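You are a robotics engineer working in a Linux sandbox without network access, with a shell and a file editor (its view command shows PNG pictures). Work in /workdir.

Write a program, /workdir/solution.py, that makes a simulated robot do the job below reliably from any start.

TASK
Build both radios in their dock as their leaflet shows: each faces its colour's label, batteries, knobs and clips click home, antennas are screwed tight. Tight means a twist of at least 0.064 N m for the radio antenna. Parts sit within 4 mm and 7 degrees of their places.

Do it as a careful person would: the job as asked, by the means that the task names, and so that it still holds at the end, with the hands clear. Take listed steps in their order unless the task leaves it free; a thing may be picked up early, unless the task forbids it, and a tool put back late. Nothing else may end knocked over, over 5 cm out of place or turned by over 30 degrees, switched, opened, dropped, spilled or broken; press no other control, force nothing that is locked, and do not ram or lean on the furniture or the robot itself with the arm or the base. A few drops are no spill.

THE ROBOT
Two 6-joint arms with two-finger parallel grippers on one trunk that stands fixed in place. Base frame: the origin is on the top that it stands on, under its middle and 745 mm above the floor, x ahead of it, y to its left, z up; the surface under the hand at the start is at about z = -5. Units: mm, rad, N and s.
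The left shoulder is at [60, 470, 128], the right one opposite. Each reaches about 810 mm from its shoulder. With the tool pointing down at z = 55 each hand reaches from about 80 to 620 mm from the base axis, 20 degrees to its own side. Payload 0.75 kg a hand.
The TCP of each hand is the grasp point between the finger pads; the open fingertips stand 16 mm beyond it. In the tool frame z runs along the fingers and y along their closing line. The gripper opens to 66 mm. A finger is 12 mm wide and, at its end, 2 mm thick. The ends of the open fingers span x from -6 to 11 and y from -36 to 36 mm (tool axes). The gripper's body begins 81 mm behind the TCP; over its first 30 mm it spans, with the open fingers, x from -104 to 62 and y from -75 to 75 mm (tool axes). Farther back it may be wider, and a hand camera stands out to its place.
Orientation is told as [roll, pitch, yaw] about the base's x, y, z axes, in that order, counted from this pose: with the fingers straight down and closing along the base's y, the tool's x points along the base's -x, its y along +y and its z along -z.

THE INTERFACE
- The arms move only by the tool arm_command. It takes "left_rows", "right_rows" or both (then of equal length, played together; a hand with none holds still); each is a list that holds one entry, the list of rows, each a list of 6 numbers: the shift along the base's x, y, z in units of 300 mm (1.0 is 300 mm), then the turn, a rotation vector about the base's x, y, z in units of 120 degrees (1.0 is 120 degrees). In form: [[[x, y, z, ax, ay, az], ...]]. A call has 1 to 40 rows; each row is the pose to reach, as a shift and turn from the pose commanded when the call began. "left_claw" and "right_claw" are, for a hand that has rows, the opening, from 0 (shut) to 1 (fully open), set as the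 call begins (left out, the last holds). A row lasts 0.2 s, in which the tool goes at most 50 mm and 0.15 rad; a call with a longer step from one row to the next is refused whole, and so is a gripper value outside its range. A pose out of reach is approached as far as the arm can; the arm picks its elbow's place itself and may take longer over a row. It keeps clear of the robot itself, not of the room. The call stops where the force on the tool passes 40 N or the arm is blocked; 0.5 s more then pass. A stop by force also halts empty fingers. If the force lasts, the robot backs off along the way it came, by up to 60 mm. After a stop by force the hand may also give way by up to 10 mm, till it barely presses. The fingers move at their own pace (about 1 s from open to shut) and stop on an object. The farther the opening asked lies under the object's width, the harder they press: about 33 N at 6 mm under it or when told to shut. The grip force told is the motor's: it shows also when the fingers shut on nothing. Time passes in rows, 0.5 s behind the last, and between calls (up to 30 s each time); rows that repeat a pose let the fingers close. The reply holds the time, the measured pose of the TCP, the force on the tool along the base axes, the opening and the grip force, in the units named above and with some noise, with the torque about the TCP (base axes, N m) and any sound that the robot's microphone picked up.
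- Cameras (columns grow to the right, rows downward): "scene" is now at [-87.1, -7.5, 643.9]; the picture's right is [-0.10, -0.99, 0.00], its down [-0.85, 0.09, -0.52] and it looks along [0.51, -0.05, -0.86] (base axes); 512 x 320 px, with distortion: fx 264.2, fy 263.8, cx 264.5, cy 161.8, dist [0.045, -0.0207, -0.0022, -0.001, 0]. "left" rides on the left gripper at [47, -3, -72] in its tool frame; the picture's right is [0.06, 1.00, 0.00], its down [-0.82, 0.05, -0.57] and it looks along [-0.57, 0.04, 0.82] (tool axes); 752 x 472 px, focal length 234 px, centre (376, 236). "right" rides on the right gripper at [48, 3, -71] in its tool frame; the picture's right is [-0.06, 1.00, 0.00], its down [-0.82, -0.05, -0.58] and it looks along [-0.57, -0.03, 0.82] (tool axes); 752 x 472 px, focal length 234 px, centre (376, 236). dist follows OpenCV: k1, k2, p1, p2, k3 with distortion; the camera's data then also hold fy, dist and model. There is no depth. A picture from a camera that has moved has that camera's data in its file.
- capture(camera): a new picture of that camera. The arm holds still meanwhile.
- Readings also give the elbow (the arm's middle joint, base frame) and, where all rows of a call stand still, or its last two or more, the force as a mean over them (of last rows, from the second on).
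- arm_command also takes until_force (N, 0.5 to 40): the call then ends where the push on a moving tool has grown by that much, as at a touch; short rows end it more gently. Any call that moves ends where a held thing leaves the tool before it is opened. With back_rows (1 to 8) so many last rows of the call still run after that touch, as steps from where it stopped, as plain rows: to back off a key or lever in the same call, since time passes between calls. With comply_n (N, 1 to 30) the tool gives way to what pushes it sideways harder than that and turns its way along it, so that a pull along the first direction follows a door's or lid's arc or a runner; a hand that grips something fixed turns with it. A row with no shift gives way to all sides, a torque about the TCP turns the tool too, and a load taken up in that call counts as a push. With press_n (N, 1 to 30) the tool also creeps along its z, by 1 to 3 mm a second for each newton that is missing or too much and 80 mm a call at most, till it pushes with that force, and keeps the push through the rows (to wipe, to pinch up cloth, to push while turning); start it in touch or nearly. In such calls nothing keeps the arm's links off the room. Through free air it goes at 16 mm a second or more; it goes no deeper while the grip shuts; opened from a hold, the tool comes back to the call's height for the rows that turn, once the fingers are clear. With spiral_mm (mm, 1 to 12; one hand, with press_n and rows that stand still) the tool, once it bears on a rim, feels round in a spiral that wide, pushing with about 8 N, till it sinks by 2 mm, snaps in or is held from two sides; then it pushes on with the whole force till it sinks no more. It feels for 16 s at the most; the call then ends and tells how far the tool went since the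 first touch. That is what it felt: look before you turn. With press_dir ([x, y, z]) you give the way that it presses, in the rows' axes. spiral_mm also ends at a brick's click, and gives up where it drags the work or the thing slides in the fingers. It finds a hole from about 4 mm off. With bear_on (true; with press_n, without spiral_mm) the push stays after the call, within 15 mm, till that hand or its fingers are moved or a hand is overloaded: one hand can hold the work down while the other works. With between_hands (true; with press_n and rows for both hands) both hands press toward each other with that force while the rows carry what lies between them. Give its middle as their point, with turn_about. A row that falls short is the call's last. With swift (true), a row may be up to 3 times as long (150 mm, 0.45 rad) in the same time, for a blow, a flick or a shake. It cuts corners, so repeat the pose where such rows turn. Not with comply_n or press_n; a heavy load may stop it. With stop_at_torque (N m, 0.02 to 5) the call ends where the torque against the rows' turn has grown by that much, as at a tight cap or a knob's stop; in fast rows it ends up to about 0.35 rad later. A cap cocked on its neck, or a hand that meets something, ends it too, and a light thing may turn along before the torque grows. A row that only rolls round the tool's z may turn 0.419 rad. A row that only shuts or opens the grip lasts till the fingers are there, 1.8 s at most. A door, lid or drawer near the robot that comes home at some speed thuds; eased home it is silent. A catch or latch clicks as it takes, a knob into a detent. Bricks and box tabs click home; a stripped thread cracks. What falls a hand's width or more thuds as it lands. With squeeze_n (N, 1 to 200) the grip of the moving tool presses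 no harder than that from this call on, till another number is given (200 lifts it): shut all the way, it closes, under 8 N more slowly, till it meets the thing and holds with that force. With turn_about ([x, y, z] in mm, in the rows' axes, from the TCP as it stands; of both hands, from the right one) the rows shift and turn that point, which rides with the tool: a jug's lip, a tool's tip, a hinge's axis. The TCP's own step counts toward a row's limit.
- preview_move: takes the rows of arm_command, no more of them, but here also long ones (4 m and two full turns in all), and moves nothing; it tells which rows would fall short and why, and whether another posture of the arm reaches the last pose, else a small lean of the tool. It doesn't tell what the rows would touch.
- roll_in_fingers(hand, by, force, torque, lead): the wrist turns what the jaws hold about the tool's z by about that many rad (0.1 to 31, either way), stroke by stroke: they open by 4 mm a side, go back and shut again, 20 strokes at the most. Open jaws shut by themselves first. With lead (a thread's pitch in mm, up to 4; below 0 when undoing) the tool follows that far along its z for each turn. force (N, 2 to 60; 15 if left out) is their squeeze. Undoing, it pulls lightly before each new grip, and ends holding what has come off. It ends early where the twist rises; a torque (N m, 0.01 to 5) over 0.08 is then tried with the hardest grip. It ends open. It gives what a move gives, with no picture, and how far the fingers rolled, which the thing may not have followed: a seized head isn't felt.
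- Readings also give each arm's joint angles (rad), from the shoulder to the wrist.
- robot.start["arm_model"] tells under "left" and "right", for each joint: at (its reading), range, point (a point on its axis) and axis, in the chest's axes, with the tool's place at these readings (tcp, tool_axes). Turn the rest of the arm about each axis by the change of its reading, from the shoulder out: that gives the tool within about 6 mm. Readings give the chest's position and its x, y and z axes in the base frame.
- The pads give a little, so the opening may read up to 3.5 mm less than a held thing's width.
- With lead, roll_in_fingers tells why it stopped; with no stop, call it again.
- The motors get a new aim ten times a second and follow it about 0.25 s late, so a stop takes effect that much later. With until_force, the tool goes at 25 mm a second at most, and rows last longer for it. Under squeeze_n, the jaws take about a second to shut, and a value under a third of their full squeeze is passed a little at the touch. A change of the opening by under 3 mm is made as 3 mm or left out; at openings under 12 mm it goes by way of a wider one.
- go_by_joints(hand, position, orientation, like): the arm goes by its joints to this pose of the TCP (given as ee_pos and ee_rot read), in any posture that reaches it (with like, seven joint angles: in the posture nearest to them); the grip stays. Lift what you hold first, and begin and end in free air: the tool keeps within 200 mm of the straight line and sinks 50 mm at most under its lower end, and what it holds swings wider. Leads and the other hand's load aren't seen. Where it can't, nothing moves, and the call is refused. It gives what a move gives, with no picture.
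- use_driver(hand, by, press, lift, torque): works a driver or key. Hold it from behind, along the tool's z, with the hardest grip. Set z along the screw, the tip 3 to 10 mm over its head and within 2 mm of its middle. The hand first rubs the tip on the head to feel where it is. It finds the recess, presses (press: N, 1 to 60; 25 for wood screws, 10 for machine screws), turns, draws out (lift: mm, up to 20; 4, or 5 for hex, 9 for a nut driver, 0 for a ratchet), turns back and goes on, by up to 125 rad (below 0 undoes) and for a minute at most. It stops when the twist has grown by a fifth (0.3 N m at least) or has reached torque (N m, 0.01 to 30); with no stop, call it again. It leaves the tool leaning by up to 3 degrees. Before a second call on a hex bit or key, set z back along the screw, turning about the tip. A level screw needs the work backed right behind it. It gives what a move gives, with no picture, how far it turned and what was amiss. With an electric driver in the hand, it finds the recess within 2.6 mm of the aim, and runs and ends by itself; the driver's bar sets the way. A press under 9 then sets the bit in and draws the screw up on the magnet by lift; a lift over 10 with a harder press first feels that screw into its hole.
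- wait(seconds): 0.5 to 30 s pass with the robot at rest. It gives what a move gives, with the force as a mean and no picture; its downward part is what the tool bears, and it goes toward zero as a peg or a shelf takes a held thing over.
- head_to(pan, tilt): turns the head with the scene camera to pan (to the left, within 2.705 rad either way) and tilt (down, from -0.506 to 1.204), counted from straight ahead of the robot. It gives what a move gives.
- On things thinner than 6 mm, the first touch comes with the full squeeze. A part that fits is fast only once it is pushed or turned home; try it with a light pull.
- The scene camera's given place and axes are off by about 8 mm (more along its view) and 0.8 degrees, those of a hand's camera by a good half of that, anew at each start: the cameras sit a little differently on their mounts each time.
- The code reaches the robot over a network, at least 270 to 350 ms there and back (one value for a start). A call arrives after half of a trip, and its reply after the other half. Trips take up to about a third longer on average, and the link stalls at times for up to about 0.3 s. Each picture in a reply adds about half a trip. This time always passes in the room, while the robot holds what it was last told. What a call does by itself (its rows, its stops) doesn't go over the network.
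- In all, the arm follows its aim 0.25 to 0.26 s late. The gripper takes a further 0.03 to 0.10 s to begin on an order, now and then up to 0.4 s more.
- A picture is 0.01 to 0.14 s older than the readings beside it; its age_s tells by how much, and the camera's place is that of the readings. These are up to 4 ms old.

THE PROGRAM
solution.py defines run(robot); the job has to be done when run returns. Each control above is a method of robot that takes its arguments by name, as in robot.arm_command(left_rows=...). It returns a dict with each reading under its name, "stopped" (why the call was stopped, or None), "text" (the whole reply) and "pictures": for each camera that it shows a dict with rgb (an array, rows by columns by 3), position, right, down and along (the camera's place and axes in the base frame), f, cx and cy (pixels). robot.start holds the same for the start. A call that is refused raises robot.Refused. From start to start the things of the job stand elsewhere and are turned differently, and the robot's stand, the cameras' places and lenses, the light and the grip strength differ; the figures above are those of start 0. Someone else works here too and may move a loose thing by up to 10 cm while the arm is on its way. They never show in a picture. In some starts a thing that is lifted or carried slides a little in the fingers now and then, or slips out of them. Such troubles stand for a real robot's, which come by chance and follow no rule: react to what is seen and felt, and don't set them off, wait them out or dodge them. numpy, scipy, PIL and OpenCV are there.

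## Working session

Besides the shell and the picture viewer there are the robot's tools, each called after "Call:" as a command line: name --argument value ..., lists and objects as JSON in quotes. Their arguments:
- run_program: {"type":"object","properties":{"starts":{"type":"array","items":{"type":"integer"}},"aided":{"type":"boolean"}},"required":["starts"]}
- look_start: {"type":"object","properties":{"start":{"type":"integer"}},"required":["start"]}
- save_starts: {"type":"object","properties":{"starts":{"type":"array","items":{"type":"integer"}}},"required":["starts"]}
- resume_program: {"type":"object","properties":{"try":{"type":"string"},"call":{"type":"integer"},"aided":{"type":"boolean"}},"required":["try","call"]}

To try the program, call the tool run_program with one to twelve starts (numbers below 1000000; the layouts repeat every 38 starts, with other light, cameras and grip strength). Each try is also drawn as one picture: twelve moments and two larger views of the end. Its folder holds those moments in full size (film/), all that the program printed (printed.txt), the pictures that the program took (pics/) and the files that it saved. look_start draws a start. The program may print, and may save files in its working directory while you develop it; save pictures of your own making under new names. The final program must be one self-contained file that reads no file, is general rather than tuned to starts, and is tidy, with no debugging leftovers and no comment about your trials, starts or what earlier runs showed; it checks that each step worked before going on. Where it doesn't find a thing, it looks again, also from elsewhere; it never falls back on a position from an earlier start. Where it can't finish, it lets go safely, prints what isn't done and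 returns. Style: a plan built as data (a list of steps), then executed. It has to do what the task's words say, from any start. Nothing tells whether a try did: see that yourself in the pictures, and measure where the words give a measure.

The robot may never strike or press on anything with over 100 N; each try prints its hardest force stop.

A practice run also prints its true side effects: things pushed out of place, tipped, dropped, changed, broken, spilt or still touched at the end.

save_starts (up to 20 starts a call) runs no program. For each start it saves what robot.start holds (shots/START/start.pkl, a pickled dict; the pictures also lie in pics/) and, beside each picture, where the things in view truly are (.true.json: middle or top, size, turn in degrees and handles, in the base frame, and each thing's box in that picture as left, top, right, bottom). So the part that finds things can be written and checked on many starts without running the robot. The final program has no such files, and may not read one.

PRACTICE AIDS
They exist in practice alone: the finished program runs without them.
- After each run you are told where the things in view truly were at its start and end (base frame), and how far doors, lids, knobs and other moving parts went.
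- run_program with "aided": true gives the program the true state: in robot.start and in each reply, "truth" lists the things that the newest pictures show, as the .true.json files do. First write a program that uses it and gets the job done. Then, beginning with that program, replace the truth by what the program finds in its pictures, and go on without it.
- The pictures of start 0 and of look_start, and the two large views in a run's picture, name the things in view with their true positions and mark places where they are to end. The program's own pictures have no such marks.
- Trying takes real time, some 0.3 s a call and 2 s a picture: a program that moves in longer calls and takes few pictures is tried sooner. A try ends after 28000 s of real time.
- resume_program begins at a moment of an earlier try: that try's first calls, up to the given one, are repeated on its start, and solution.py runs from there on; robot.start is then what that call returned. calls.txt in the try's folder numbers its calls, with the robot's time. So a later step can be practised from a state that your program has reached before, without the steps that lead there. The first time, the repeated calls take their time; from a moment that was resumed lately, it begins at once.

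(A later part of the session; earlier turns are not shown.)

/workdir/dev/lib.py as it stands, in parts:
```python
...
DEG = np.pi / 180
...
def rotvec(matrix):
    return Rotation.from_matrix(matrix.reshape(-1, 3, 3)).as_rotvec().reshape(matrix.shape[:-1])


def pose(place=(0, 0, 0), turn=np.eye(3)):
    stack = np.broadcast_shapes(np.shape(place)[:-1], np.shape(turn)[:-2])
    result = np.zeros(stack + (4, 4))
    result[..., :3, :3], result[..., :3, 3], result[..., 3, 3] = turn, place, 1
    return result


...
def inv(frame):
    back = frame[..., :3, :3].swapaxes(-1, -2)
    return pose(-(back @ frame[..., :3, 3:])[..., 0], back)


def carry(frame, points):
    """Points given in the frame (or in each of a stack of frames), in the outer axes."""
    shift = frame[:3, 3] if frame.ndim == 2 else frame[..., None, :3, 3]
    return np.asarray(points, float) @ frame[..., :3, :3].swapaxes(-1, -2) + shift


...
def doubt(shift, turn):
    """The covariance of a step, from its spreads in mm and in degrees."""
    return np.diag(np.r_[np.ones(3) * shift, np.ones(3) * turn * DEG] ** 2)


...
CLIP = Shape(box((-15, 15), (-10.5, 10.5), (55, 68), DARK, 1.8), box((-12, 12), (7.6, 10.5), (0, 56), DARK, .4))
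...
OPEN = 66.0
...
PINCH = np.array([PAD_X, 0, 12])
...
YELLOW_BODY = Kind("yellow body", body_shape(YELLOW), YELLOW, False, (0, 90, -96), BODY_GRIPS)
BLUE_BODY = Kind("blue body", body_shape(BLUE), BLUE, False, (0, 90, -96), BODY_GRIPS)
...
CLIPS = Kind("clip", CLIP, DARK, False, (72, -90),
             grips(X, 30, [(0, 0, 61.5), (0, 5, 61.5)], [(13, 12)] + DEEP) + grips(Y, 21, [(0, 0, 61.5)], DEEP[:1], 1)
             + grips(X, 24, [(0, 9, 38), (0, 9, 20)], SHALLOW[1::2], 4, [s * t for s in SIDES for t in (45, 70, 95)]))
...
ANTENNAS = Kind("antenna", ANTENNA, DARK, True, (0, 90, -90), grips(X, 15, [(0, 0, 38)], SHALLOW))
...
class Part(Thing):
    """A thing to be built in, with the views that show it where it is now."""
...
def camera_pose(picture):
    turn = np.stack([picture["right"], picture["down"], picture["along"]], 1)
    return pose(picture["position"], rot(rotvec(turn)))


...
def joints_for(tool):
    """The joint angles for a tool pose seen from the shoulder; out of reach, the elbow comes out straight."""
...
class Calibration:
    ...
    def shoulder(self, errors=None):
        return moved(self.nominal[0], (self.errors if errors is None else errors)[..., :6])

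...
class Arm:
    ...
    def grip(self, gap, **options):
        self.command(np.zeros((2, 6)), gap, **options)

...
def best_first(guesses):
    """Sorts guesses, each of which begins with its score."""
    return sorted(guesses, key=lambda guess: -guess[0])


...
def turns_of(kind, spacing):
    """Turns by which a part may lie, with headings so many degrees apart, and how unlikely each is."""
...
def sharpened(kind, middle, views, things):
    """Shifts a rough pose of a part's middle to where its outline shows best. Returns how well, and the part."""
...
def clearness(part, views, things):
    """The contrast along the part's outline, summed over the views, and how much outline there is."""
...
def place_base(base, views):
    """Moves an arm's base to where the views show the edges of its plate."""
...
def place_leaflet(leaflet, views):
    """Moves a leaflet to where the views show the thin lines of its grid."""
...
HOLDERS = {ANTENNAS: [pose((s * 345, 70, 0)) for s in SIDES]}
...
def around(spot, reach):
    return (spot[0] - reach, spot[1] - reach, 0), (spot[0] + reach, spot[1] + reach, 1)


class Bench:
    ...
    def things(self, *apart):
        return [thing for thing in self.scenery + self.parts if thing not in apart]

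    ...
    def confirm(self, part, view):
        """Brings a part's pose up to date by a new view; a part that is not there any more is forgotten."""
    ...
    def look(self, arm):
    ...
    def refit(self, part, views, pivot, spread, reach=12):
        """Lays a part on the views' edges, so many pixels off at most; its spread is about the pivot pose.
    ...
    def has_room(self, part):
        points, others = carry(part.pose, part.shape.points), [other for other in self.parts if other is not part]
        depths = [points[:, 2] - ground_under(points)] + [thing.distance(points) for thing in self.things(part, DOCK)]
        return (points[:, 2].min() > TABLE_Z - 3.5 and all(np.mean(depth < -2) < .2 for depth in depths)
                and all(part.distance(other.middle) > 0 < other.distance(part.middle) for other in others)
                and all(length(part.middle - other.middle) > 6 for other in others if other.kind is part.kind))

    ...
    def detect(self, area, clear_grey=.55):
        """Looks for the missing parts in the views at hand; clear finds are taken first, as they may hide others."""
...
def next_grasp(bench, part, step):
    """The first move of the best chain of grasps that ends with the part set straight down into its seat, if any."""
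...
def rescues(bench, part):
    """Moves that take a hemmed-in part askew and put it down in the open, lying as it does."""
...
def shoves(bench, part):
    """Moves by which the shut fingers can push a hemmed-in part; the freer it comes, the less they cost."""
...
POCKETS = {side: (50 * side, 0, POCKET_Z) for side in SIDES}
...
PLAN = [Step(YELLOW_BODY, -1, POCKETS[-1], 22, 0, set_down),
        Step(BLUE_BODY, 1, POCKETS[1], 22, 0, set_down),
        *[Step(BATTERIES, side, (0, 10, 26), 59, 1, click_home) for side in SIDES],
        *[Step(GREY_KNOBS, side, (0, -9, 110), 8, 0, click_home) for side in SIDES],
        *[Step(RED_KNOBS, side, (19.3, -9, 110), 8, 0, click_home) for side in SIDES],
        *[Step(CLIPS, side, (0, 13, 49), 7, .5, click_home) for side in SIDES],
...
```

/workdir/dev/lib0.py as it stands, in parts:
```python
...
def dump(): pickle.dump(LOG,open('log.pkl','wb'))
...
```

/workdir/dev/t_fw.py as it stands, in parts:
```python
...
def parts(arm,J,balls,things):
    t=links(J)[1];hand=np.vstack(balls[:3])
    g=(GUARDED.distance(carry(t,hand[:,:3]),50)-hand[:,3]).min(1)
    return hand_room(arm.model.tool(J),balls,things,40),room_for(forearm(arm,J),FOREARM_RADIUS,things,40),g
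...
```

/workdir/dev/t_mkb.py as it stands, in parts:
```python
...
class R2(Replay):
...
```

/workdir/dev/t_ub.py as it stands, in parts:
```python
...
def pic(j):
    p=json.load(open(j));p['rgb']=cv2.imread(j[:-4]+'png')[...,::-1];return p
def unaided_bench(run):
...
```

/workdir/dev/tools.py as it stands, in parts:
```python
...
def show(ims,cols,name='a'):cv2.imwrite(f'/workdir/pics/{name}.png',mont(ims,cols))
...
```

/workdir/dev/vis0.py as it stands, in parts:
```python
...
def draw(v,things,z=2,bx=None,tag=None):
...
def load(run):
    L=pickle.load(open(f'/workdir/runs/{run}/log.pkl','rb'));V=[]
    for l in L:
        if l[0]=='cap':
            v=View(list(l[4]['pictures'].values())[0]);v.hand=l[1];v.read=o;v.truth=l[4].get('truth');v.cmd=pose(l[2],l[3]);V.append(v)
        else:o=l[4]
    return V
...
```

```bash
cd /workdir && sed -n 470,500p runs/056_start5736/calls.txt | cut -c1-200; python - <<'E'
import cv2,numpy as np,glob
R='/workdir/runs/056_start5736/pics/'
ks=sorted(int(x.split('/')[-1].split('_')[0]) for x in glob.glob(R+'*right.png'))
ks=[k for k in ks if 474<=k<=530];print(ks)
ims=[]
for k in ks[:16]:
    im=cv2.resize(cv2.imread(R+'%03d_right.png'%k),(470,295),interpolation=cv2.INTER_AREA);cv2.putText(im,str(k),(4,16),0,.55,(0,0,255),2);ims.append(im)
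while len(ims)%4:ims.append(0*ims[0])
cv2.imwrite('pics/a.png',np.vstack([np.hstack(ims[i:i+4]) for i in range(0,len(ims),4)]))
E
cat dev/t_mkb.py; cat dev/mk.sh dev/clean.sh; cat dev/x_aid.py dev/x1.py; ls dev
```

```text
470 1096.0 s capture
471 1100.7 s arm_command
472 1101.0 s capture
473 1108.7 s arm_command
474 1109.0 s capture
475 1113.3 s arm_command
476 1113.7 s capture
477 1122.8 s arm_command
478 1124.9 s arm_command
479 1125.2 s capture
480 1161.2 s arm_command
481 1168.0 s arm_command
482 1168.3 s capture
483 1172.8 s arm_command
484 1173.2 s capture
485 1179.7 s arm_command
486 1180.0 s capture
487 1187.0 s arm_command
488 1187.3 s capture
489 1194.2 s arm_command
490 1194.5 s capture
491 1201.2 s arm_command
492 1201.5 s capture
493 1206.0 s arm_command
494 1206.3 s capture
495 1209.4 s arm_command
496 1209.7 s capture
497 1213.7 s arm_command
498 1218.3 s arm_command
499 1218.7 s capture
500 1227.7 s arm_command
[474, 477, 480, 483, 493, 496, 498, 500, 502, 504, 506, 508, 510, 512, 514, 517, 519, 521, 523, 525, 528]
from tools import *
import os
def stream(run):
    f=open(f'/workdir/runs/{run}/log.pkls','rb')
    while f.peek(1):yield pickle.load(f)
class R2(Replay):
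    def __init__(s,st):s.start=st
    def capture(s,**k):return s.next
    def arm_command(s,**k):return s.last
def rebuild(run):
    L=stream(run);st=next(L)[2];r=R2(st);r.last=st;b=Bench(r,[s.kind for s in PLAN]);T=[]
    for n,kw,o in L:
        for t in o.get('truth') or []:
            if not any(t['name']==u['name'] and length(np.subtract(t['centre'],u['centre']))<14 for u in T):T.append(t)
        r.next=o
        if n=='capture':
            if kw['camera']=='scene':b.find_bearings()
            else:
                a=b.arms[kw['camera']=='right'];b.look(a);vs=[v for v in b.views if v.arm is a]
                if len(vs)==10:b.see_fingers(a,vs)
                if len(b.views)==20:break
        else:
            r.last=o
            for a in b.arms:a.read(o)
    b.truth=T;b.D=true_dock(T)
    for l in b.leaflets:place_leaflet(l,[b.overview]+b.views)
    return b
ALL=sorted(r for r in os.listdir('/workdir/runs') if r[:3] in os.environ.get('R','029 030 032 033').split())
def get(run):
    f='/tmp/bench_%s.pkl'%run
    if not os.path.exists(f):dump(rebuild(run),f)
    return load(f)
if __name__=='__main__':
    for run in ALL[int(sys.argv[1])::2]:b=get(run);print(run[2:].replace('_start',':'),len([t for t in b.truth if t['name'] in KN]),end=' ',flush=True)
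def replay_views(run,state,a,z):
    "the bench of a saved state, with the views of calls a..z"
    b,st=load(f'/workdir/runs/{run}/state{state}.pkl');b.views=[];b.robot=b.arms[0].robot=b.arms[1].robot=R2(st)
    for i,(n,kw,o) in enumerate(stream(run)):
        if i>z:return b
        if n!='capture':[x.read(o) for x in b.arms]
        elif i>=a and kw['camera']!='scene':b.robot.next=o;b.look(b.arms[kw['camera']=='right']).n=i;b.T=o.get('truth')
    return b
#!/bin/sh
# usage: mk.sh [extra files]; builds dev/lib.py (library) and solution.py (library + extras)
cd /workdir; cat src/*.py > dev/lib.py; cat src/*.py "$@" > solution.py
#!/bin/sh
# builds the final solution.py without the debugging lines
cd /workdir; cat src/*.py | grep -v '# DEBUG$' | python -c "
import sys,re
s=sys.stdin.read()
s=s.replace('''    except Setback as setback:
        free_hand''','''    except Setback:
        free_hand''')
s=re.sub(r'\n{4,}','\n\n\n',s)
open('solution.py','w').write(s)"
python -c "import ast;ast.parse(open('/workdir/solution.py').read())"; wc -l solution.py


import pickle
np.set_printoptions(precision=1,suppress=True,linewidth=200)
class Rec:
    """Wraps the robot, logs calls."""
    def __init__(s,r): s._r=r;s.start=r.start;s.Refused=r.Refused;s.log=[('start',{},r.start)];s.f=open('log.pkls','wb');pickle.dump(s.log[0],s.f)
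    def __getattr__(s,n):
        def f(**kw):
            o=getattr(s._r,n)(**kw);pickle.dump((n,kw,o),s.f);s.f.flush();s.log.append((n,kw,{k:v for k,v in o.items() if k!='pictures'}))
            x=[l for l in o.get('text','').split('\n') if l and not l.startswith(('left','right','chest','head','time_s','stops so far'))]
            if x and n!='capture':trace('  [%d %s]'%(len(s.log)-1,n),' | '.join(x)[:300])
            return o
        return f
def true_dock(T):
    A=sorted([t['centre'] for t in T if 'antenna' in t['name']],key=lambda c:-c[1]);A=np.array(A,float)
    R=rot(swing(X,unit((A[-1]-A[0])*(1,1,0))));return pose((A[0]+A[-1])/2-R@(0,70,42.5),R)
HALF={'body':59,'battery':39,'clip':34,'grey':11,'red':8.5,'antenna':42.5,'leaflet':132.5}
def true_pose(t,dock):
    h=[v for k,v in HALF.items() if k in t['name']]
    return inv(dock)@pose(t['centre'],rot(Z*t['yaw']*DEG)@rot(X*t['tilt']*DEG))@pose(-Z*(h[0] if h else 0))
KN={'yellow radio body':YELLOW_BODY,'blue radio body':BLUE_BODY,'battery pack':BATTERIES,'belt clip':CLIPS,'grey channel knob':GREY_KNOBS,'red volume knob':RED_KNOBS,'radio antenna':ANTENNAS}
def use_truth(b):
    T=[]
    for n,kw,o in b.robot.log:
        for t in o.get('truth') or []:
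            if not any(t['name']==u['name'] and length(np.subtract(t['centre'],u['centre']))<14 for u in T):T.append(t)
    b.D=true_dock(T)
    b.scenery[-2:]=[Thing(LEAFLET,true_pose(t,b.D)) for t in T if 'leaf' in t['name']]
    b.parts=[Part(KN[t['name']],true_pose(t,b.D)) for t in T if t['name'] in KN]
    for p in b.parts:p.views=[v for v in b.views if v.shows(p.middle[None])[0] and length(v.eye-p.middle)<400]
def tell(b,part):
    T=[t for t in b.robot.log[-1][2].get('truth') or [] if KN.get(t['name']) is part.kind]
    if T:
        t=min(T,key=lambda t:length(true_pose(t,b.D)[:3,3]-part.pose[:3,3]))
        trace('   truth',part.kind.name,true_pose(t,b.D)[:3,3],'tilt',t['tilt'],'rv',rotvec(true_pose(t,b.D)[:3,:3])/DEG,'| est',part.pose[:3,3],rotvec(part.pose[:3,:3])/DEG if not part.kind.round else part.pose[:3,2]/DEG)
import sys,types
_m=types.ModuleType('lib');_m.__dict__.update({k:v for k,v in globals().items() if not k.startswith('__')});sys.modules['lib']=_m
for _v in list(_m.__dict__.values()):
    if isinstance(_v,type) and _v.__module__ in('<run_path>','__main__'):_v.__module__='lib'
def _named(robot):
    d={k:v for k,v in _m.__dict__.items() if isinstance(v,(Shape,Thing,Kind))};d.update({'STAND%d'%i:t for i,t in enumerate(STANDS)});d['robot']=robot;return d
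def save(b,name):
    ids={id(v):k for k,v in _named(b.robot).items()}
    class P(pickle.Pickler):
        def persistent_id(s,o):return ids.get(id(o))
    with open(name,'wb') as f:P(f).dump((b,b.robot.start));pickle.dump(DICE.bit_generator.state,f)
    trace('saved',name,'at call',len(b.robot.log)-1)
def restore(robot,name):
    class U(pickle.Unpickler):
        def persistent_load(s,k):return _named(robot)[k]
    f=open(name,'rb');b,robot.start=U(f).load();DICE.bit_generator.state=pickle.load(f) if f.peek(1) else DICE.bit_generator.state;return b
def nearest_truth(b,o,kind,at):
    T=[t for t in o.get('truth') or [] if KN.get(t['name']) is kind]
    return min(T,key=lambda t:length(true_pose(t,b.D)[:3,3]-at)) if T and hasattr(b,'D') else None
def debug_view(b,v,part,share,step=None):
    n=len(b.robot.log)-1;t=nearest_truth(b,b.robot.log[-1][2],part.kind,part.pose[:3,3]);o=['  #%d'%n,part.kind.name,'%.2f'%share]
    if step is not None:o+=['moved',step*[1,1,1,57,57,57]]
    if t:
        P=true_pose(t,b.D);m=part.kind.shape.middle*Z;o+=['true',carry(P,m)-part.pose[:3,:3]@m,'err',carry(part.pose,m)-carry(P,m),'tilt %d/%.0f'%(t['tilt'],np.arccos(part.pose[2,2]*.999999)/DEG)]
    trace(*o)
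    z=2
    if getattr(debug_view,'n',0)!=n:debug_view.im=cv2.resize(v.rgb[:400,126:626,::-1],None,fx=z,fy=z,interpolation=cv2.INTER_CUBIC)
    debug_view.n=n;im=debug_view.im
    for p in (v.project(v.outline(part,b.things())[0])+.5-(126,0))*z-.5:cv2.circle(im,(int(p[0]*8),int(p[1]*8)),5,(0,255,0),-1,cv2.LINE_AA,3)
    cv2.imwrite('v%04d.jpg'%n,im)
def debug_truth(b,arm,step):
    t=nearest_truth(b,b.robot.capture(camera=arm.name),step.kind,b.seat(step)[:3,3])
    if t:trace('     true',true_pose(t,b.D)[:3,3],t['yaw'],t['tilt'])
def debug_guess(b,p,ok):
    if not hasattr(b,'D'):
        T=[t for n,kw,o in b.robot.log for t in o.get('truth') or []]
        if T:b.D=true_dock(T)
    o=['  found' if ok else '     rejected',p.kind.name,p.middle,'%.2f/%.2f'%p.score,'tilt %.0f'%(np.arccos(p.pose[2,2]*.99999)/DEG)]+(['hole %.2f'%hole_on_top(p)] if p.kind in KNOBS else [])
    T=[t for n,kw,r in b.robot.log[-60:] for t in r.get('truth') or [] if KN.get(t['name']) is p.kind]
    if T:o+=['err %.1f'%min(length(carry(inv(b.D),t['centre'])-p.middle) for t in T)]
    if ok or p.score[0]>.6:trace(*o)
def _gs(v):return {k:x for k,x in v.__dict__.items() if k not in('tone','white')}|{'blurred':{}}
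View.__getstate__=_gs
def steps(b,k0):
    import time
    for k,step in list(enumerate(PLAN))[k0:]:
        trace('cpu',time.process_time());save(b,'state%d.pkl'%k);
        try:carry_out(b,step)
        except Setback as r:print('FAILED',k,r);trace('FAILED',k,str(r));break
    else:trace('DONE')
    for a in b.arms:b.withdraw(a)
def run(robot):
    robot=Rec(robot)
    try:
        if RESUME:steps(restore(robot,'/workdir/runs/%s/state%d.pkl'%RESUME),RESUME[1])
        else:b=Bench(robot,[s.kind for s in PLAN]);b.find_bearings();b.survey();steps(b,0)
    finally:
        import resource,time;trace('peak MB',resource.getrusage(0).ru_maxrss//1024,'cpu',time.process_time())
RESUME=None
both.sh
cal0.py
calib.pkl
clean.sh
crops.py
ed.py
final_041.py.txt
final_042.py.txt
final_045.py.txt
final_046.py.txt
final_047.py.txt
final_055.py.txt
fing0.py
kin0.py
lib.py
lib0.py
mk.sh
mk0.sh
model0.py
mont.py
plot.py
probe.py.txt
rep.sh
rep2.sh
rs.sh
seq.py
src_042
t_13.py
t_14.py
t_21.py
t_25.py
t_29.py
t_30.py
t_48.py
t_48b.py
t_48c.py
t_48d.py
t_48e.py
t_48f.py
t_48g.py
t_48h.py
t_48i.py
t_a.py
t_ant.py
t_bat.py
t_cmd.py
t_conf.py
t_d18.py
t_det.py
t_early.py
t_fit.py
t_fv.py
t_fw.py
t_g.py
t_g2.py
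t_g3.py
t_g4.py
t_g5.py
t_g6.py
t_g7.py
t_gc.py
t_gc2.py
t_hk.py
t_inhand.py
t_ins.py
t_k.py
t_l.py
t_l2.py
t_last.py
t_lay.py
t_leaf.py
t_leaf2.py
t_leaf3.py
t_m.py
t_mem.py
t_mkb.py
t_mv.py
t_n.py
t_n2.py
t_nk.py
t_nk2.py
t_nk3.py
t_nk4.py
t_nk5.py
t_o.py
t_om.py
t_p.py
t_pl.py
t_pl2.py
t_pl3.py
t_plan.py
t_q.py
t_r.py
t_rec.py
t_ref.py
t_reg.py
t_sag.py
t_sat.py
t_self.py
t_sk.py
t_slip.py
t_slip2.py
t_stroke.py
t_u.py
t_ub.py
t_un.py
t_un2.py
t_v.py
t_w.py
t_way.py
tab.py
tools.py
top.py
un.py
vis0.py
vs.py
x1.py
x2.py
x_aid.py
x_drop.py
x_guard.py
x_nook.py
x_short.py
x_stroke.py
x_survey.py
x_weak.py
```

View /workdir/pics/a.png

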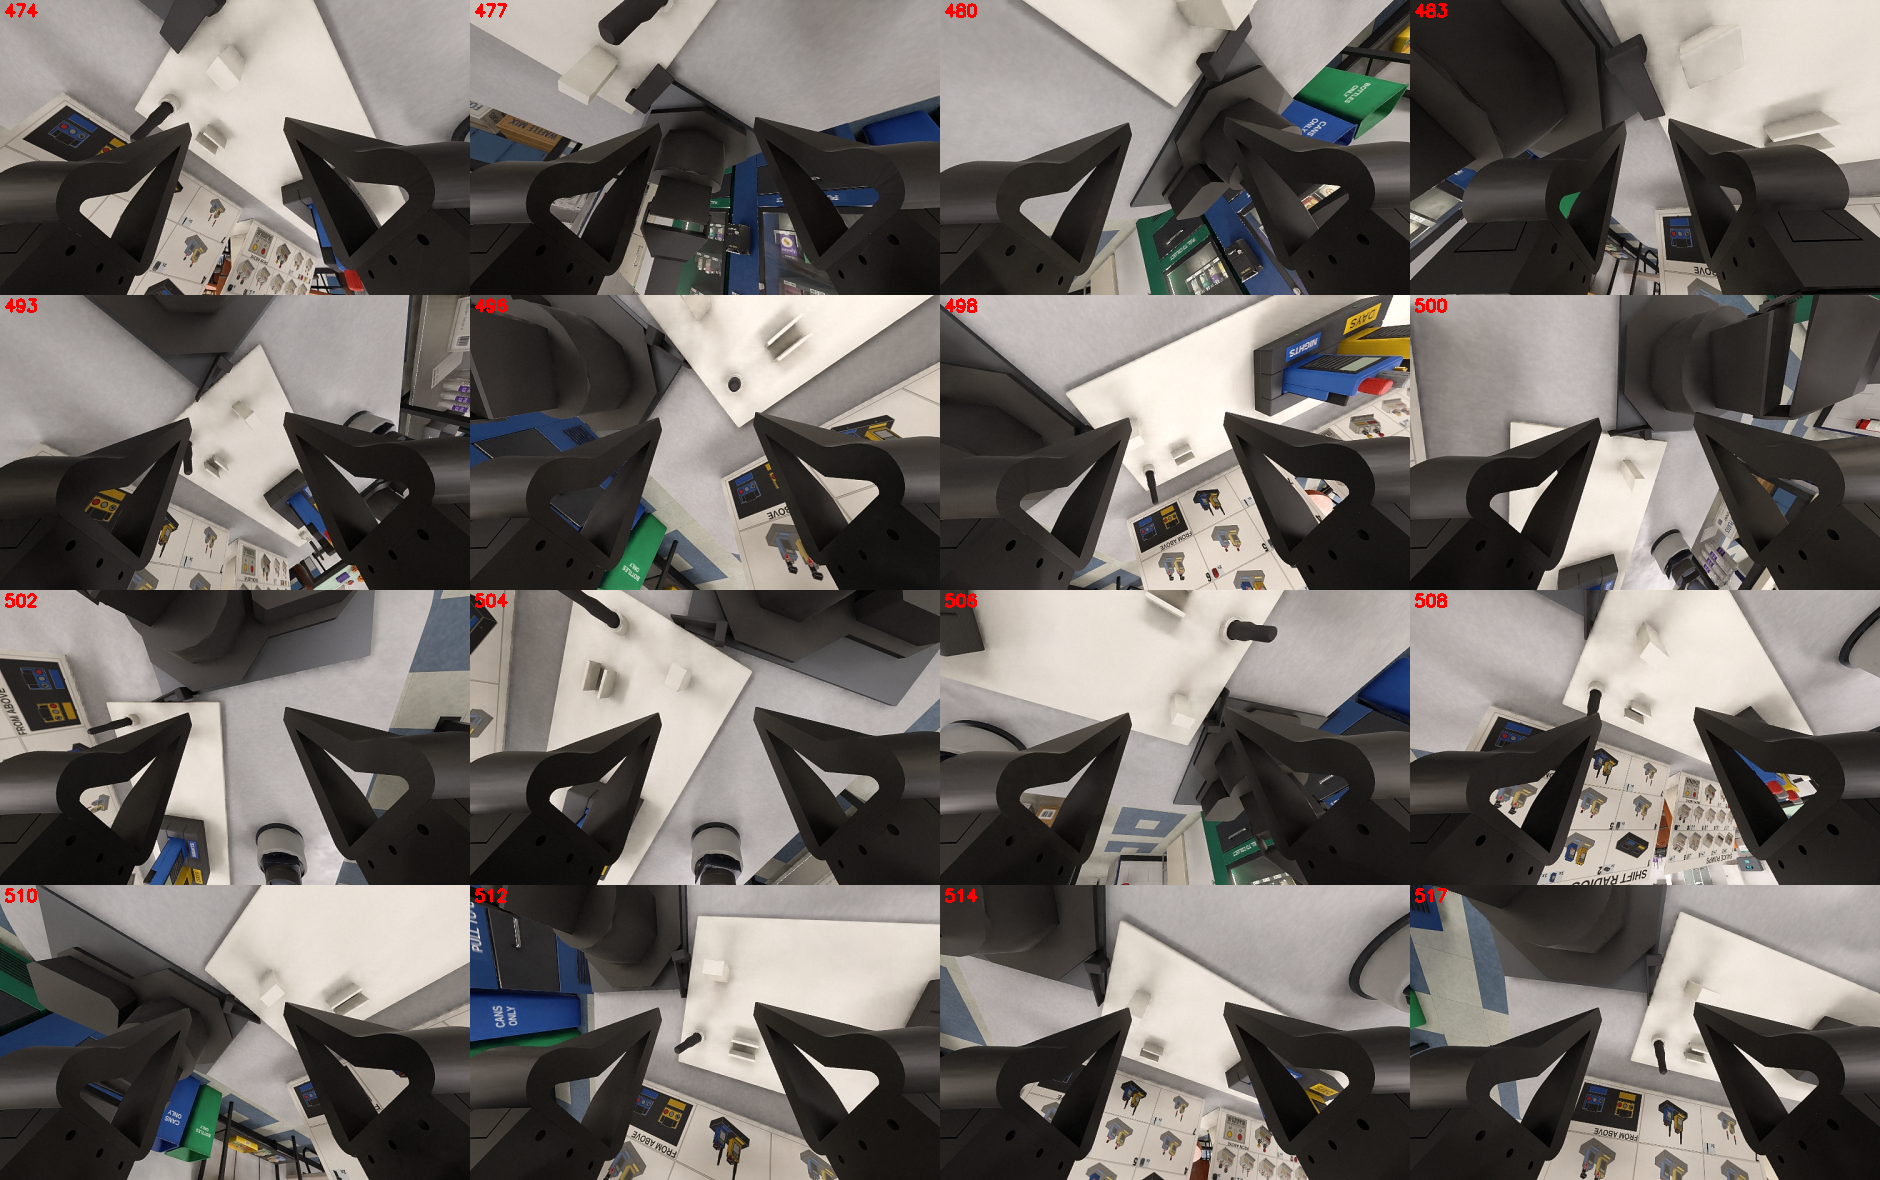

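```bash
cd /workdir && cat dev/tools.py; cat src/a_geometry.py | sed -n 1,203p
```

```text
import sys,pickle,json,glob,time
sys.path.insert(0,'/workdir/dev')
from lib import *
import lib
from mont import mont
from tab import truth
np.set_printoptions(precision=2,suppress=True,linewidth=200)
def draw(v,things,z=2,bx=None,tag=None,col=(0,255,0),others=()):
    bx=bx or (0,0,v.rgb.shape[1],v.rgb.shape[0])
    im=cv2.warpAffine(v.rgb[...,::-1].copy(),np.array([[z,0,-bx[0]*z+(z-1)/2],[0,z,-bx[1]*z+(z-1)/2]],float),(int((bx[2]-bx[0])*z),int((bx[3]-bx[1])*z)),flags=cv2.INTER_CUBIC)
    if things:
        for p in (v.project(v.outlines(things,others)[0])+.5-bx[:2])*z-.5:cv2.circle(im,(int(p[0]*8),int(p[1]*8)),5,col,-1,cv2.LINE_AA,3)
    if tag is not None: cv2.putText(im,str(tag),(3,14),0,.5,(0,0,255),1)
    return im
def around(v,p,r):
    u=v.project(np.array(p)[None])[0];return (int(u[0])-r,int(u[1])-r,int(u[0])+r,int(u[1])+r)
def show(ims,cols,name='a'):cv2.imwrite(f'/workdir/pics/{name}.png',mont(ims,cols))
def true_dock(T):
    A=sorted([t['centre'] for t in T if 'antenna' in t['name']],key=lambda c:-c[1]);A=np.array(A,float)
    R=rot(swing(X,unit((A[-1]-A[0])*(1,1,0))));return pose((A[0]+A[-1])/2-R@(0,70,42.5),R)
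HALF={'body':59,'battery':39,'clip':34,'grey':11,'red':8.5,'antenna':42.5,'leaflet':132.5}
def true_pose(t,dock):
    h=[v for k,v in HALF.items() if k in t['name']]
    return inv(dock)@pose(t['centre'],rot(Z*t['yaw']*DEG)@rot(X*t['tilt']*DEG))@pose(-Z*(h[0] if h else 0))
def read_log(run):
    import os
    if os.path.exists(f'/workdir/runs/{run}/log.pkl'):return pickle.load(open(f'/workdir/runs/{run}/log.pkl','rb'))
    L=[];f=open(f'/workdir/runs/{run}/log.pkls','rb')
    while f.peek(1):L.append(pickle.load(f))
    return L
class Fake:
    def __init__(s,start):s.start=start
    def capture(s,**k):return s.next
    def arm_command(s,**k):return s.start
def rebuild(run,upto=18):
    L=read_log(run);r=Fake(L[0][2]);b=Bench(r);b.truth={}
    for n,kw,o in L:
        if len(b.views)>=upto:break
        for t in o.get('truth') or []:b.truth[t['name'],tuple(np.round(np.array(t['centre'])/1))]=t
        r.next=o
        if n=='capture':
            if kw['camera']=='scene':b.find_bearings()
            else:
                a=b.arms[kw['camera']=='right'];b.look(a);vs=[v for v in b.views if v.arm is a]
                if len(vs)==9:b.see_fingers(a,vs)
        else:
            for a in b.arms:a.read(o)
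    T=[]
    for l in b.leaflets:place_leaflet(l,b.views)
    for t in b.truth.values():
        if not any(t['name']==u['name'] and length(np.subtract(t['centre'],u['centre']))<14 for u in T):T.append(t)
    b.truth=T;b.D=true_dock(T)
    return b
KN={'yellow radio body':YELLOW_BODY,'blue radio body':BLUE_BODY,'battery pack':BATTERIES,'belt clip':CLIPS,'grey channel knob':GREY_KNOBS,'red volume knob':RED_KNOBS,'radio antenna':ANTENNAS}
def true_bench(s):
    st=pickle.load(open(f'/workdir/shots/{s}/start.pkl','rb'));b=Bench(Fake(st));T=truth(s);D=true_dock(T)
    b.scenery+=[Thing(TRUNK,inv(D))]+[Thing(ARM_BASE,inv(D)@a.shoulder) for a in b.arms]
    for l,t in zip(b.leaflets,[t for t in T if 'leaf' in t['name']]):l.pose=true_pose(t,D)
    for a in b.arms:a.model=Calibration(inv(D)@a.shoulder,a.mount);a.joints=a.rest;a.base=Thing(ARM_BASE,inv(D)@a.shoulder)
    b.parts=[Part(KN[t['name']],true_pose(t,D)) for t in T if t['name'] in KN]
    return b
def _named(robot):
    d={k:v for k,v in lib.__dict__.items() if isinstance(v,(Shape,Thing,Kind))};d.update({'STAND%d'%i:t for i,t in enumerate(STANDS)});return d
def cached(run):
    import os
    f='/tmp/bench_%s.pkl'%run
    if not os.path.exists(f):
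        b=rebuild(run);ids={id(v):k for k,v in _named(0).items()};b.robot.next=None
        for v in b.views:v.blurred={}
        class P(pickle.Pickler):
            def persistent_id(s,o):return ids.get(id(o))
        with open(f,'wb') as h:P(h).dump(b)
    class U(pickle.Unpickler):
        def persistent_load(s,k):return _named(0)[k]
    return U(open(f,'rb')).load()
RUNS=['012_start0','012_start5','021_start4']+['024_start%d'%s for s in (3,7,13,14,15,17,20,26,34,37)]
class Replay:
    class Refused(Exception):pass
    def __init__(s,run):s.L=read_log(run);s.start=s.L[0][2];s.i=0
    def __getattr__(s,n):
        def f(**kw):
            s.i+=1;assert s.L[s.i][0]==n,(s.i,n,s.L[s.i][0]);return s.L[s.i][2]
        return f
def _gs(v):return {k:x for k,x in v.__dict__.items() if k not in('tone','white')}|{'blurred':{}}
View.__getstate__=_gs
def dump(o,f):
    ids={id(v):k for k,v in _named(0).items()}
    class P(pickle.Pickler):
        def persistent_id(s,o):return 'robot' if isinstance(o,(Replay,)) else ids.get(id(o))
    with open(f,'wb') as h:P(h).dump(o)
def load(f):
    class U(pickle.Unpickler):
        def persistent_load(s,k):return None if k=='robot' else _named(0)[k]
    return U(open(f,'rb')).load()
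lib.trace=lib.debug_view=lib.debug_guess=lib.debug_truth=lambda *a:0
"""Builds the two radios in their dock.

Everything is reckoned in the dock's frame: the origin is under the dock's middle on the board,
x runs from the yellow to the blue label, y away from the labels and z up. Lengths are in mm.
"""
import itertools
from collections import Counter, namedtuple
from contextlib import contextmanager, suppress
from functools import cached_property

import cv2
import numpy as np
from scipy import ndimage
from scipy.spatial import ConvexHull
from scipy.spatial.transform import Rotation


class Setback(Exception):
    """A step did not work out; it may be tried again after another look."""


# ---------------------------------------------------------------- poses (4 x 4, also in stacks)

DEG = np.pi / 180
X, Y, Z = np.eye(3)
DICE = np.random.default_rng(0)


def length(v):
    return np.linalg.norm(v, axis=-1)


def unit(v):
    return v / np.maximum(length(v), 1e-9)[..., None]


def rot(vector):
    vector = np.array(vector, float)
    return Rotation.from_rotvec(vector.reshape(-1, 3)).as_matrix().reshape(vector.shape + (3,))


def rotvec(matrix):
    return Rotation.from_matrix(matrix.reshape(-1, 3, 3)).as_rotvec().reshape(matrix.shape[:-1])


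def pose(place=(0, 0, 0), turn=np.eye(3)):
    stack = np.broadcast_shapes(np.shape(place)[:-1], np.shape(turn)[:-2])
    result = np.zeros(stack + (4, 4))
    result[..., :3, :3], result[..., :3, 3], result[..., 3, 3] = turn, place, 1
    return result


def spin(vector):
    return pose(turn=rot(vector))


def inv(frame):
    back = frame[..., :3, :3].swapaxes(-1, -2)
    return pose(-(back @ frame[..., :3, 3:])[..., 0], back)


def carry(frame, points):
    """Points given in the frame (or in each of a stack of frames), in the outer axes."""
    shift = frame[:3, 3] if frame.ndim == 2 else frame[..., None, :3, 3]
    return np.asarray(points, float) @ frame[..., :3, :3].swapaxes(-1, -2) + shift


def moved(frame, step):
    """The frame shifted by step[:3] and turned about its own origin by step[3:], along the outer axes."""
    return pose(frame[..., :3, 3] + step[..., :3], rot(step[..., 3:]) @ frame[..., :3, :3])


def change(start, end):
    """The step with which moved() leads from start to end."""
    turn = end[..., :3, :3] @ start[..., :3, :3].swapaxes(-1, -2)
    return np.concatenate([end[..., :3, 3] - start[..., :3, 3], rotvec(turn)], -1)


def swing(a, b):
    """The shortest turn that takes direction a to direction b."""
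    axis = np.cross(a, b)
    return unit(axis) * np.arctan2(length(axis), np.dot(a, b))


def doubt(shift, turn):
    """The covariance of a step, from its spreads in mm and in degrees."""
    return np.diag(np.r_[np.ones(3) * shift, np.ones(3) * turn * DEG] ** 2)


# ---------------------------------------------------------------- solids

# Each ink is the mix of red, green and blue that is higher inside an outline than outside.
NONE, DARK, LIGHT, YELLOW, BLUE, RED, GREY = range(7)
INKS = np.array([[0, 0, 0], [-.33, -.34, -.33], [.33, .34, .33], [.5, .5, -1], [-1, 0, 1],
                 [1, -.5, -.5], [.33, .34, .33]], np.float32)


class Solid:
    """A convex piece: the hull of some corners, grown by a rounding."""

    def __init__(self, corners, ink=NONE, rounding=0.0, spacing=2.5):
        self.corners, self.ink, self.rounding, self.spacing = np.array(corners, float), ink, rounding, spacing
        hull = ConvexHull(self.corners)
        planes = hull.equations[np.unique(hull.equations.round(3) + 0.0, axis=0, return_index=True)[1]]
        self.normals, self.offsets = planes[:, :3], planes[:, 3] - rounding
        edges = {}
        for i, near in enumerate(hull.neighbors):
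            for j in near:
                one, other = hull.equations[i, :3], hull.equations[j, :3]
                if i < j and one @ other < 0.9999:
                    edges[tuple(sorted(set(hull.simplices[i]) & set(hull.simplices[j])))] = one, other
        samples = []
        for (i, j), (one, other) in sorted(edges.items()):
            a, run = self.corners[i], self.corners[j] - self.corners[i]
            count = int(length(run) / spacing + 0.73)
            samples += [(a + run * (k + .5) / count, run / count, one, other) for k in range(count)]
        self.samples = np.array(samples).reshape(-1, 4, 3)

    def distance(self, columns):
        return (self.normals @ columns + self.offsets[:, None]).max(0)

    def entry(self, eye, points):
        """At what share of the way from the eye to each point the piece begins (inf: missed)."""
        slope, height = (points - eye) @ self.normals.T, self.normals @ eye + self.offsets
        cut = -height / np.where(np.abs(slope) < 1e-9, 1e-9, slope)
        near, far = np.where(slope < 0, cut, 0).max(1), np.where(slope >= 0, cut, np.inf).min(1)
        return np.where(near < far, near, np.inf)

    def outline(self, eye):
        """Points of the outline as seen from the eye, the way out of it at each, and the angle that each spans."""
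        point, run, one, other = self.samples.transpose(1, 0, 2)
        ray = point - eye
        rim = ((ray * one).sum(1) + self.rounding) * ((ray * other).sum(1) + self.rounding) < 0
        across = np.cross(run[rim], ray[rim])
        out = unit(across) * np.sign((across * (one + other)[rim]).sum(1))[:, None]
        return point[rim] + self.rounding * out, out, length(across) / length(ray[rim]) ** 2


def box(x, y, z, ink=NONE, rounding=0.0, spacing=2.5):
    spans = [(min(span) + rounding, max(span) - rounding) for span in (x, y, z)]
    return Solid(list(itertools.product(*spans)), ink, rounding, spacing)


def lathe(x, y, rings, ink=NONE, rounding=0.0, spacing=2.0, sides=20):
    """An upright round piece; rings are (height, radius)."""
    angles = (np.arange(sides) + .5) * 2 * np.pi / sides
    low, high = rings[0][0] + rounding, rings[-1][0] - rounding
    return Solid([(x + (r - rounding) * np.cos(a), y + (r - rounding) * np.sin(a), np.clip(z, low, high))
                  for z, r in rings for a in angles], ink, rounding, spacing)


class Shape:
    """Solids that form one rigid thing, with points spread over its edges."""

    def __init__(self, *solids):
        self.solids = solids
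        rims = np.vstack([s.samples[:, 0] + s.rounding * unit(s.samples[:, 2] + s.samples[:, 3]) for s in solids])
        self.points = rims[np.unique(np.round(rims / 4.5), axis=0, return_index=True)[1]]
        self.low = np.min([s.corners.min(0) - s.rounding for s in solids], 0)
        self.high = np.max([s.corners.max(0) + s.rounding for s in solids], 0)
        self.middle, self.radius = (self.low + self.high) / 2, length(self.high - self.low) / 2

    def joined(self, other, place):
        return Shape(*self.solids, *[Solid(s.corners + place, s.ink, s.rounding, s.spacing) for s in other.solids])


class Thing:
    """A shape at a pose."""

    def __init__(self, shape, frame=np.eye(4)):
        self.shape, self.pose = shape, frame

    @property
    def middle(self):
        return carry(self.pose, self.shape.middle)

    def distance(self, points, within=np.inf):
        """How far the points are from the thing; beyond `within` a lower bound will do."""
        back, half = inv(self.pose), (self.shape.high - self.shape.low)[:, None] / 2
        local = back[:3, :3] @ np.reshape(points, (-1, 3)).T + back[:3, 3:]
        bound = np.sqrt((np.maximum(np.abs(local - self.shape.middle[:, None]) - half, 0) ** 2).sum(0))
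        near = np.flatnonzero(bound <= within)
        exact = np.min([solid.distance(local[:, near]) for solid in self.shape.solids], 0)
        bound[near] = np.where(bound[near] > 0, np.maximum(exact, bound[near]), exact)
        return bound.reshape(np.shape(points)[:-1])

    def meets(self, eye, points):
        """For each solid: which rays from the eye through the points pass near, its ink and its entry on them."""
        ray, centre = unit(points - eye), self.middle - eye
        near = np.flatnonzero(centre @ centre - np.maximum(ray @ centre, 0) ** 2 < self.shape.radius ** 2)
        if len(near):
            back = inv(self.pose)
            eye, local = carry(back, eye), carry(back, points[near])
            for solid in self.shape.solids:
                yield near, solid.ink, solid.entry(eye, local)


def in_sight(eye, point, things):
    return all(entry[0] > 1 for thing in things for _, _, entry in thing.meets(eye, point[None]))


def trace(*what):  # DEBUG
    print(*["(" + " ".join("%g" % (round(x, 1) + 0) for x in w) + ")" if isinstance(w, np.ndarray) else round(w, 2) if isinstance(w, float) else w for w in what], file=open("trace.txt", "a"))  # DEBUG
```

```bash
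cd /workdir && cat src/*.py > dev/lib.py && cat > dev/t_36.py <<'E'
from t_ub import *
RUN='056_start5736'
def feed(b,k,c='right',gap=OPEN):
    p=pic(f'/workdir/runs/{RUN}/pics/{k:03d}_{c}.json');b.robot.next={'pictures':{c:p}}
    a=b.arms[c=='right'];a.joints=joints_for(inv(a.shoulder)@camera_pose(p)@inv(a.mount));a.gap=gap;v=b.look(a);v.n=k;return v
def bench36():
    f='/tmp/b36.pkl'
    st=pickle.load(open('/workdir/shots/5736/start.pkl','rb'))
    if not os.path.exists(f):
        b=unaided_bench(RUN);b.robot=b.arms[0].robot=b.arms[1].robot=R2(st)
        for a in b.arms:
            a.base.pose=a.model.shoulder();place_base(a.base,[v for v in b.views if v.arm is a])
        for l in b.leaflets:place_leaflet(l,[b.overview]+b.views)
        b.parts=[Part(ANTENNAS,h) for h in HOLDERS[ANTENNAS]]+[Part(YELLOW_BODY,pose(POCKETS[-1])),Part(BLUE_BODY,pose(POCKETS[1]))]
        b.radios={-1:b.parts[2],1:b.parts[3]};b.needed=[CLIPS,ANTENNAS,ANTENNAS]
        b.survey_views=b.views;b.views=[]
        ks=sorted(int(x.split('/')[-1].split('_')[0]) for x in glob.glob(f'/workdir/runs/{RUN}/pics/*right.png'))
        b.V={k:feed(b,k,gap=30 if k==483 else OPEN) for k in ks if 474<=k<=700}
        b.arms[0].joints=b.arms[0].rest;b.robot.next=None
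        dump(b,f)
    b=load(f);b.robot=b.arms[0].robot=b.arms[1].robot=R2(st);return b
if __name__=='__main__':
    b=bench36();print(list(b.V));print('base',b.arms[1].base.pose[:3,3],rotvec(b.arms[1].base.pose[:3,:3])/DEG)
    for t in b.truth:
        if 'clip' in t['name']:print(t['centre'],t['yaw'],t['tilt'],carry(inv(b.D),t['centre']))
    print('end',carry(inv(b.D),(148,-363,6)),rotvec(b.D[:3,:3])/DEG)
    b.views=[b.V[k] for k in (474,477,480)]
    b.detect(lib.around((370,-40,0),80))
    p=b.parts[-1];print(p.kind.name,p.middle,p.pose[:3,:3])
    b.confirm(p,b.V[483]);print(p.middle,p.pose[:3,:3])
    show([draw(b.V[k],[p,b.arms[1].base],3,around(b.V[k],p.middle,80),k) for k in (474,477,480,483)],4)
    dump(p.pose,'/tmp/p36.pkl')
    for m in next_grasp(b,p,PLAN[9])+list(rescues(b,p))+sorted(shoves(b,p),key=lambda m:m.cost)[:4]:
        T=m.start@m.grip.pose
        print('%.1f'%m.cost,m.arm.name,m.purpose,m.grip[1:],carry(m.grip.pose,PINCH),m.grip.pose[:3,2],T[:3,2],m.end[:3,3]-m.start[:3,3])
E
cd dev && time python t_36.py
```

```text
[474, 477, 480, 483, 493, 496, 498, 500, 502, 504, 506, 508, 510, 512, 514, 517, 519, 521, 523, 525, 528, 549, 553, 555, 557, 559, 561, 563, 565, 591, 593, 596, 599, 601, 603, 605, 607, 609, 611, 614, 616, 619, 623, 625, 627, 629, 631, 633, 635, 637, 641, 658, 660, 662, 664, 666, 668]
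base [504.53 -89.56 125.25] [ -0.    -0.   100.36]
[289.0, 194.0, 6.0] -8.0 72 [-188.86   13.54    3.5 ]
[148.0, -357.0, 6.0] -106.0 72 [378.62 -24.41   3.5 ]
end [384.52 -23.31   3.5 ] [  -0.     -0.   -100.53]
clip [378.68 -24.52   3.18] [[ 0.99  0.03 -0.1 ]
 [-0.1   0.3  -0.95]
 [ 0.    0.95  0.3 ]]
[378.5  -24.51   3.26] [[ 0.99  0.03 -0.1 ]
 [-0.1   0.29 -0.95]
 [-0.    0.96  0.3 ]]
21.6 right 2 (26.5, 30, 0) [ 0.   12.29 21.2 ] [ 0.2  -0.93 -0.3 ] [ 0.2  -0.   -0.98] [-145.24  -27.44   -0.07]
inf right 2 (26.5, 36, 0) [ 0.    9.94 20.34] [ 0.2  -0.93 -0.3 ] [ 0.2  -0.   -0.98] [-588.82  -63.02   -0.07]
27.9 right 3 (0, 0, 0) [ 3.21 22.92 -9.7 ] [ 0.18 -0.89 -0.43] [ 0.2   0.13 -0.97] [-15.63 -88.63   0.  ]
49.7 right 3 (0, 0, 0) [ 3.21 22.92 -9.7 ] [ 0.18 -0.89 -0.43] [ 0.2   0.13 -0.97] [ -5.73 -32.5    0.  ]
49.9 right 3 (0, 0, 0) [21.93 21.12 -3.69] [ 0.28 -0.94 -0.19] [ 0.27 -0.12 -0.96] [-16.5  -28.58   0.  ]
52.8 right 3 (0, 0, 0) [ 7.89 -9.05 81.39] [ 0.45 -0.63 -0.63] [ 0.49  0.36 -0.79] [-5.73 32.5   0.  ]
real	0m23.294s
user	0m24.924s
sys	0m1.307s
```

View /workdir/pics/a.png

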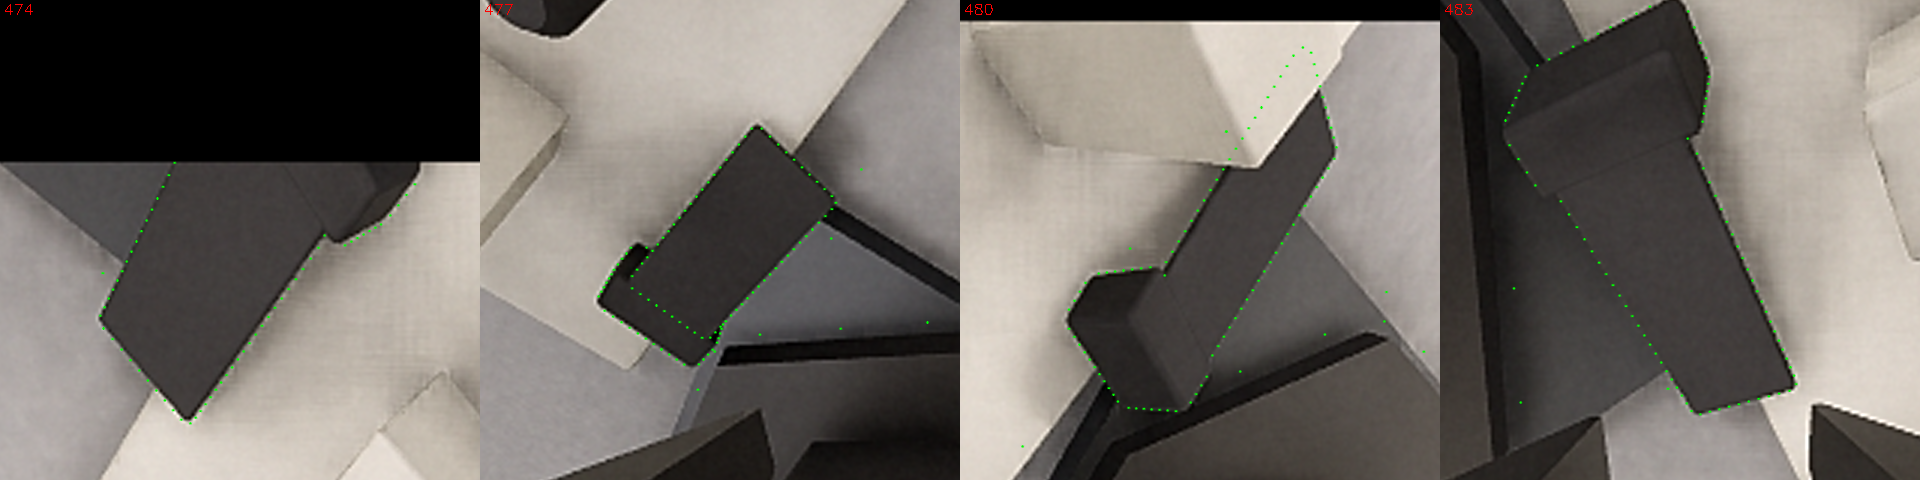

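```bash
cd /workdir/dev && cat > t_36b.py <<'E'
from t_36 import *
b=bench36();V=b.V
views=[V[k] for k in (493,496,500,502,504,508,510,512,514,517,519,521,523,525,528)]
best=[]
for turn,pen in turns_of(CLIPS,15):
    if abs(turn[2,0])>.99 and turn[1,2]<-.8:
        m=pose((384.5,-23.3,3.5),turn)
        s,p=sharpened(CLIPS,m,views,b.things());sh=b.refit(p,views,pose(p.middle),doubt(2,5),8)
        c,a=clearness(p,views,b.things());best.append((sh,p));print('%.2f %.2f %.2f'%(s,sh,c/a),p.middle,p.pose[:3,2],p.pose[:3,0],b.has_room(p),carry(p.pose,CLIP.points)[:,2].min())
p=best_first(best)[0][1];dump(p.pose,'/tmp/p36b.pkl')
show([draw(v,[p],3,around(v,p.middle,60),v.n,others=b.things()) for v in views],5)
E
time python t_36b.py
```

```text
0.13 0.10 0.09 [399.22  -6.42   9.2 ] [-0.25 -0.95 -0.19] [ 0.23  0.13 -0.96] True -11.961234629068324
0.33 0.48 0.48 [381.42 -23.67   8.49] [ 0.24 -0.93  0.28] [ 0.07 -0.27 -0.96] True -11.991259914801086
0.45 0.76 0.63 [385.01 -23.35   4.11] [ 0.34 -0.94  0.03] [ 0.02 -0.03 -1.  ] True -9.68724898230077
0.40 0.72 0.63 [384.59 -23.99   0.18] [ 0.34 -0.94  0.01] [ 0.07  0.01 -1.  ] False -14.634601899471154
0.46 0.76 0.63 [385.01 -23.29   3.83] [ 0.34 -0.94  0.02] [ 0.02 -0.02 -1.  ] True -10.182964578440169
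0.22 0.80 0.72 [394.03 -22.69  -6.81] [ 0.01 -1.   -0.01] [-0.41 -0.02  0.91] False -24.514152374768944
0.26 0.56 0.60 [393.53 -21.86   3.46] [ 0.05 -1.    0.03] [-0.01  0.03  1.  ] True -10.373886183663469
0.45 0.70 0.62 [391.   -21.83  -9.22] [-0.01 -1.   -0.08] [-0.05 -0.08  1.  ] False -26.803457856150544
0.26 0.56 0.49 [391.88 -22.91   3.92] [ 0.05 -0.98  0.18] [0.28 0.18 0.94] True -10.78284140101736
0.37 0.52 0.48 [396.06 -15.38   7.  ] [ 0.17 -0.92  0.34] [-0.06  0.34  0.94] False -15.258439068373217
real	0m4.720s
user	0m4.718s
sys	0m0.170s
```

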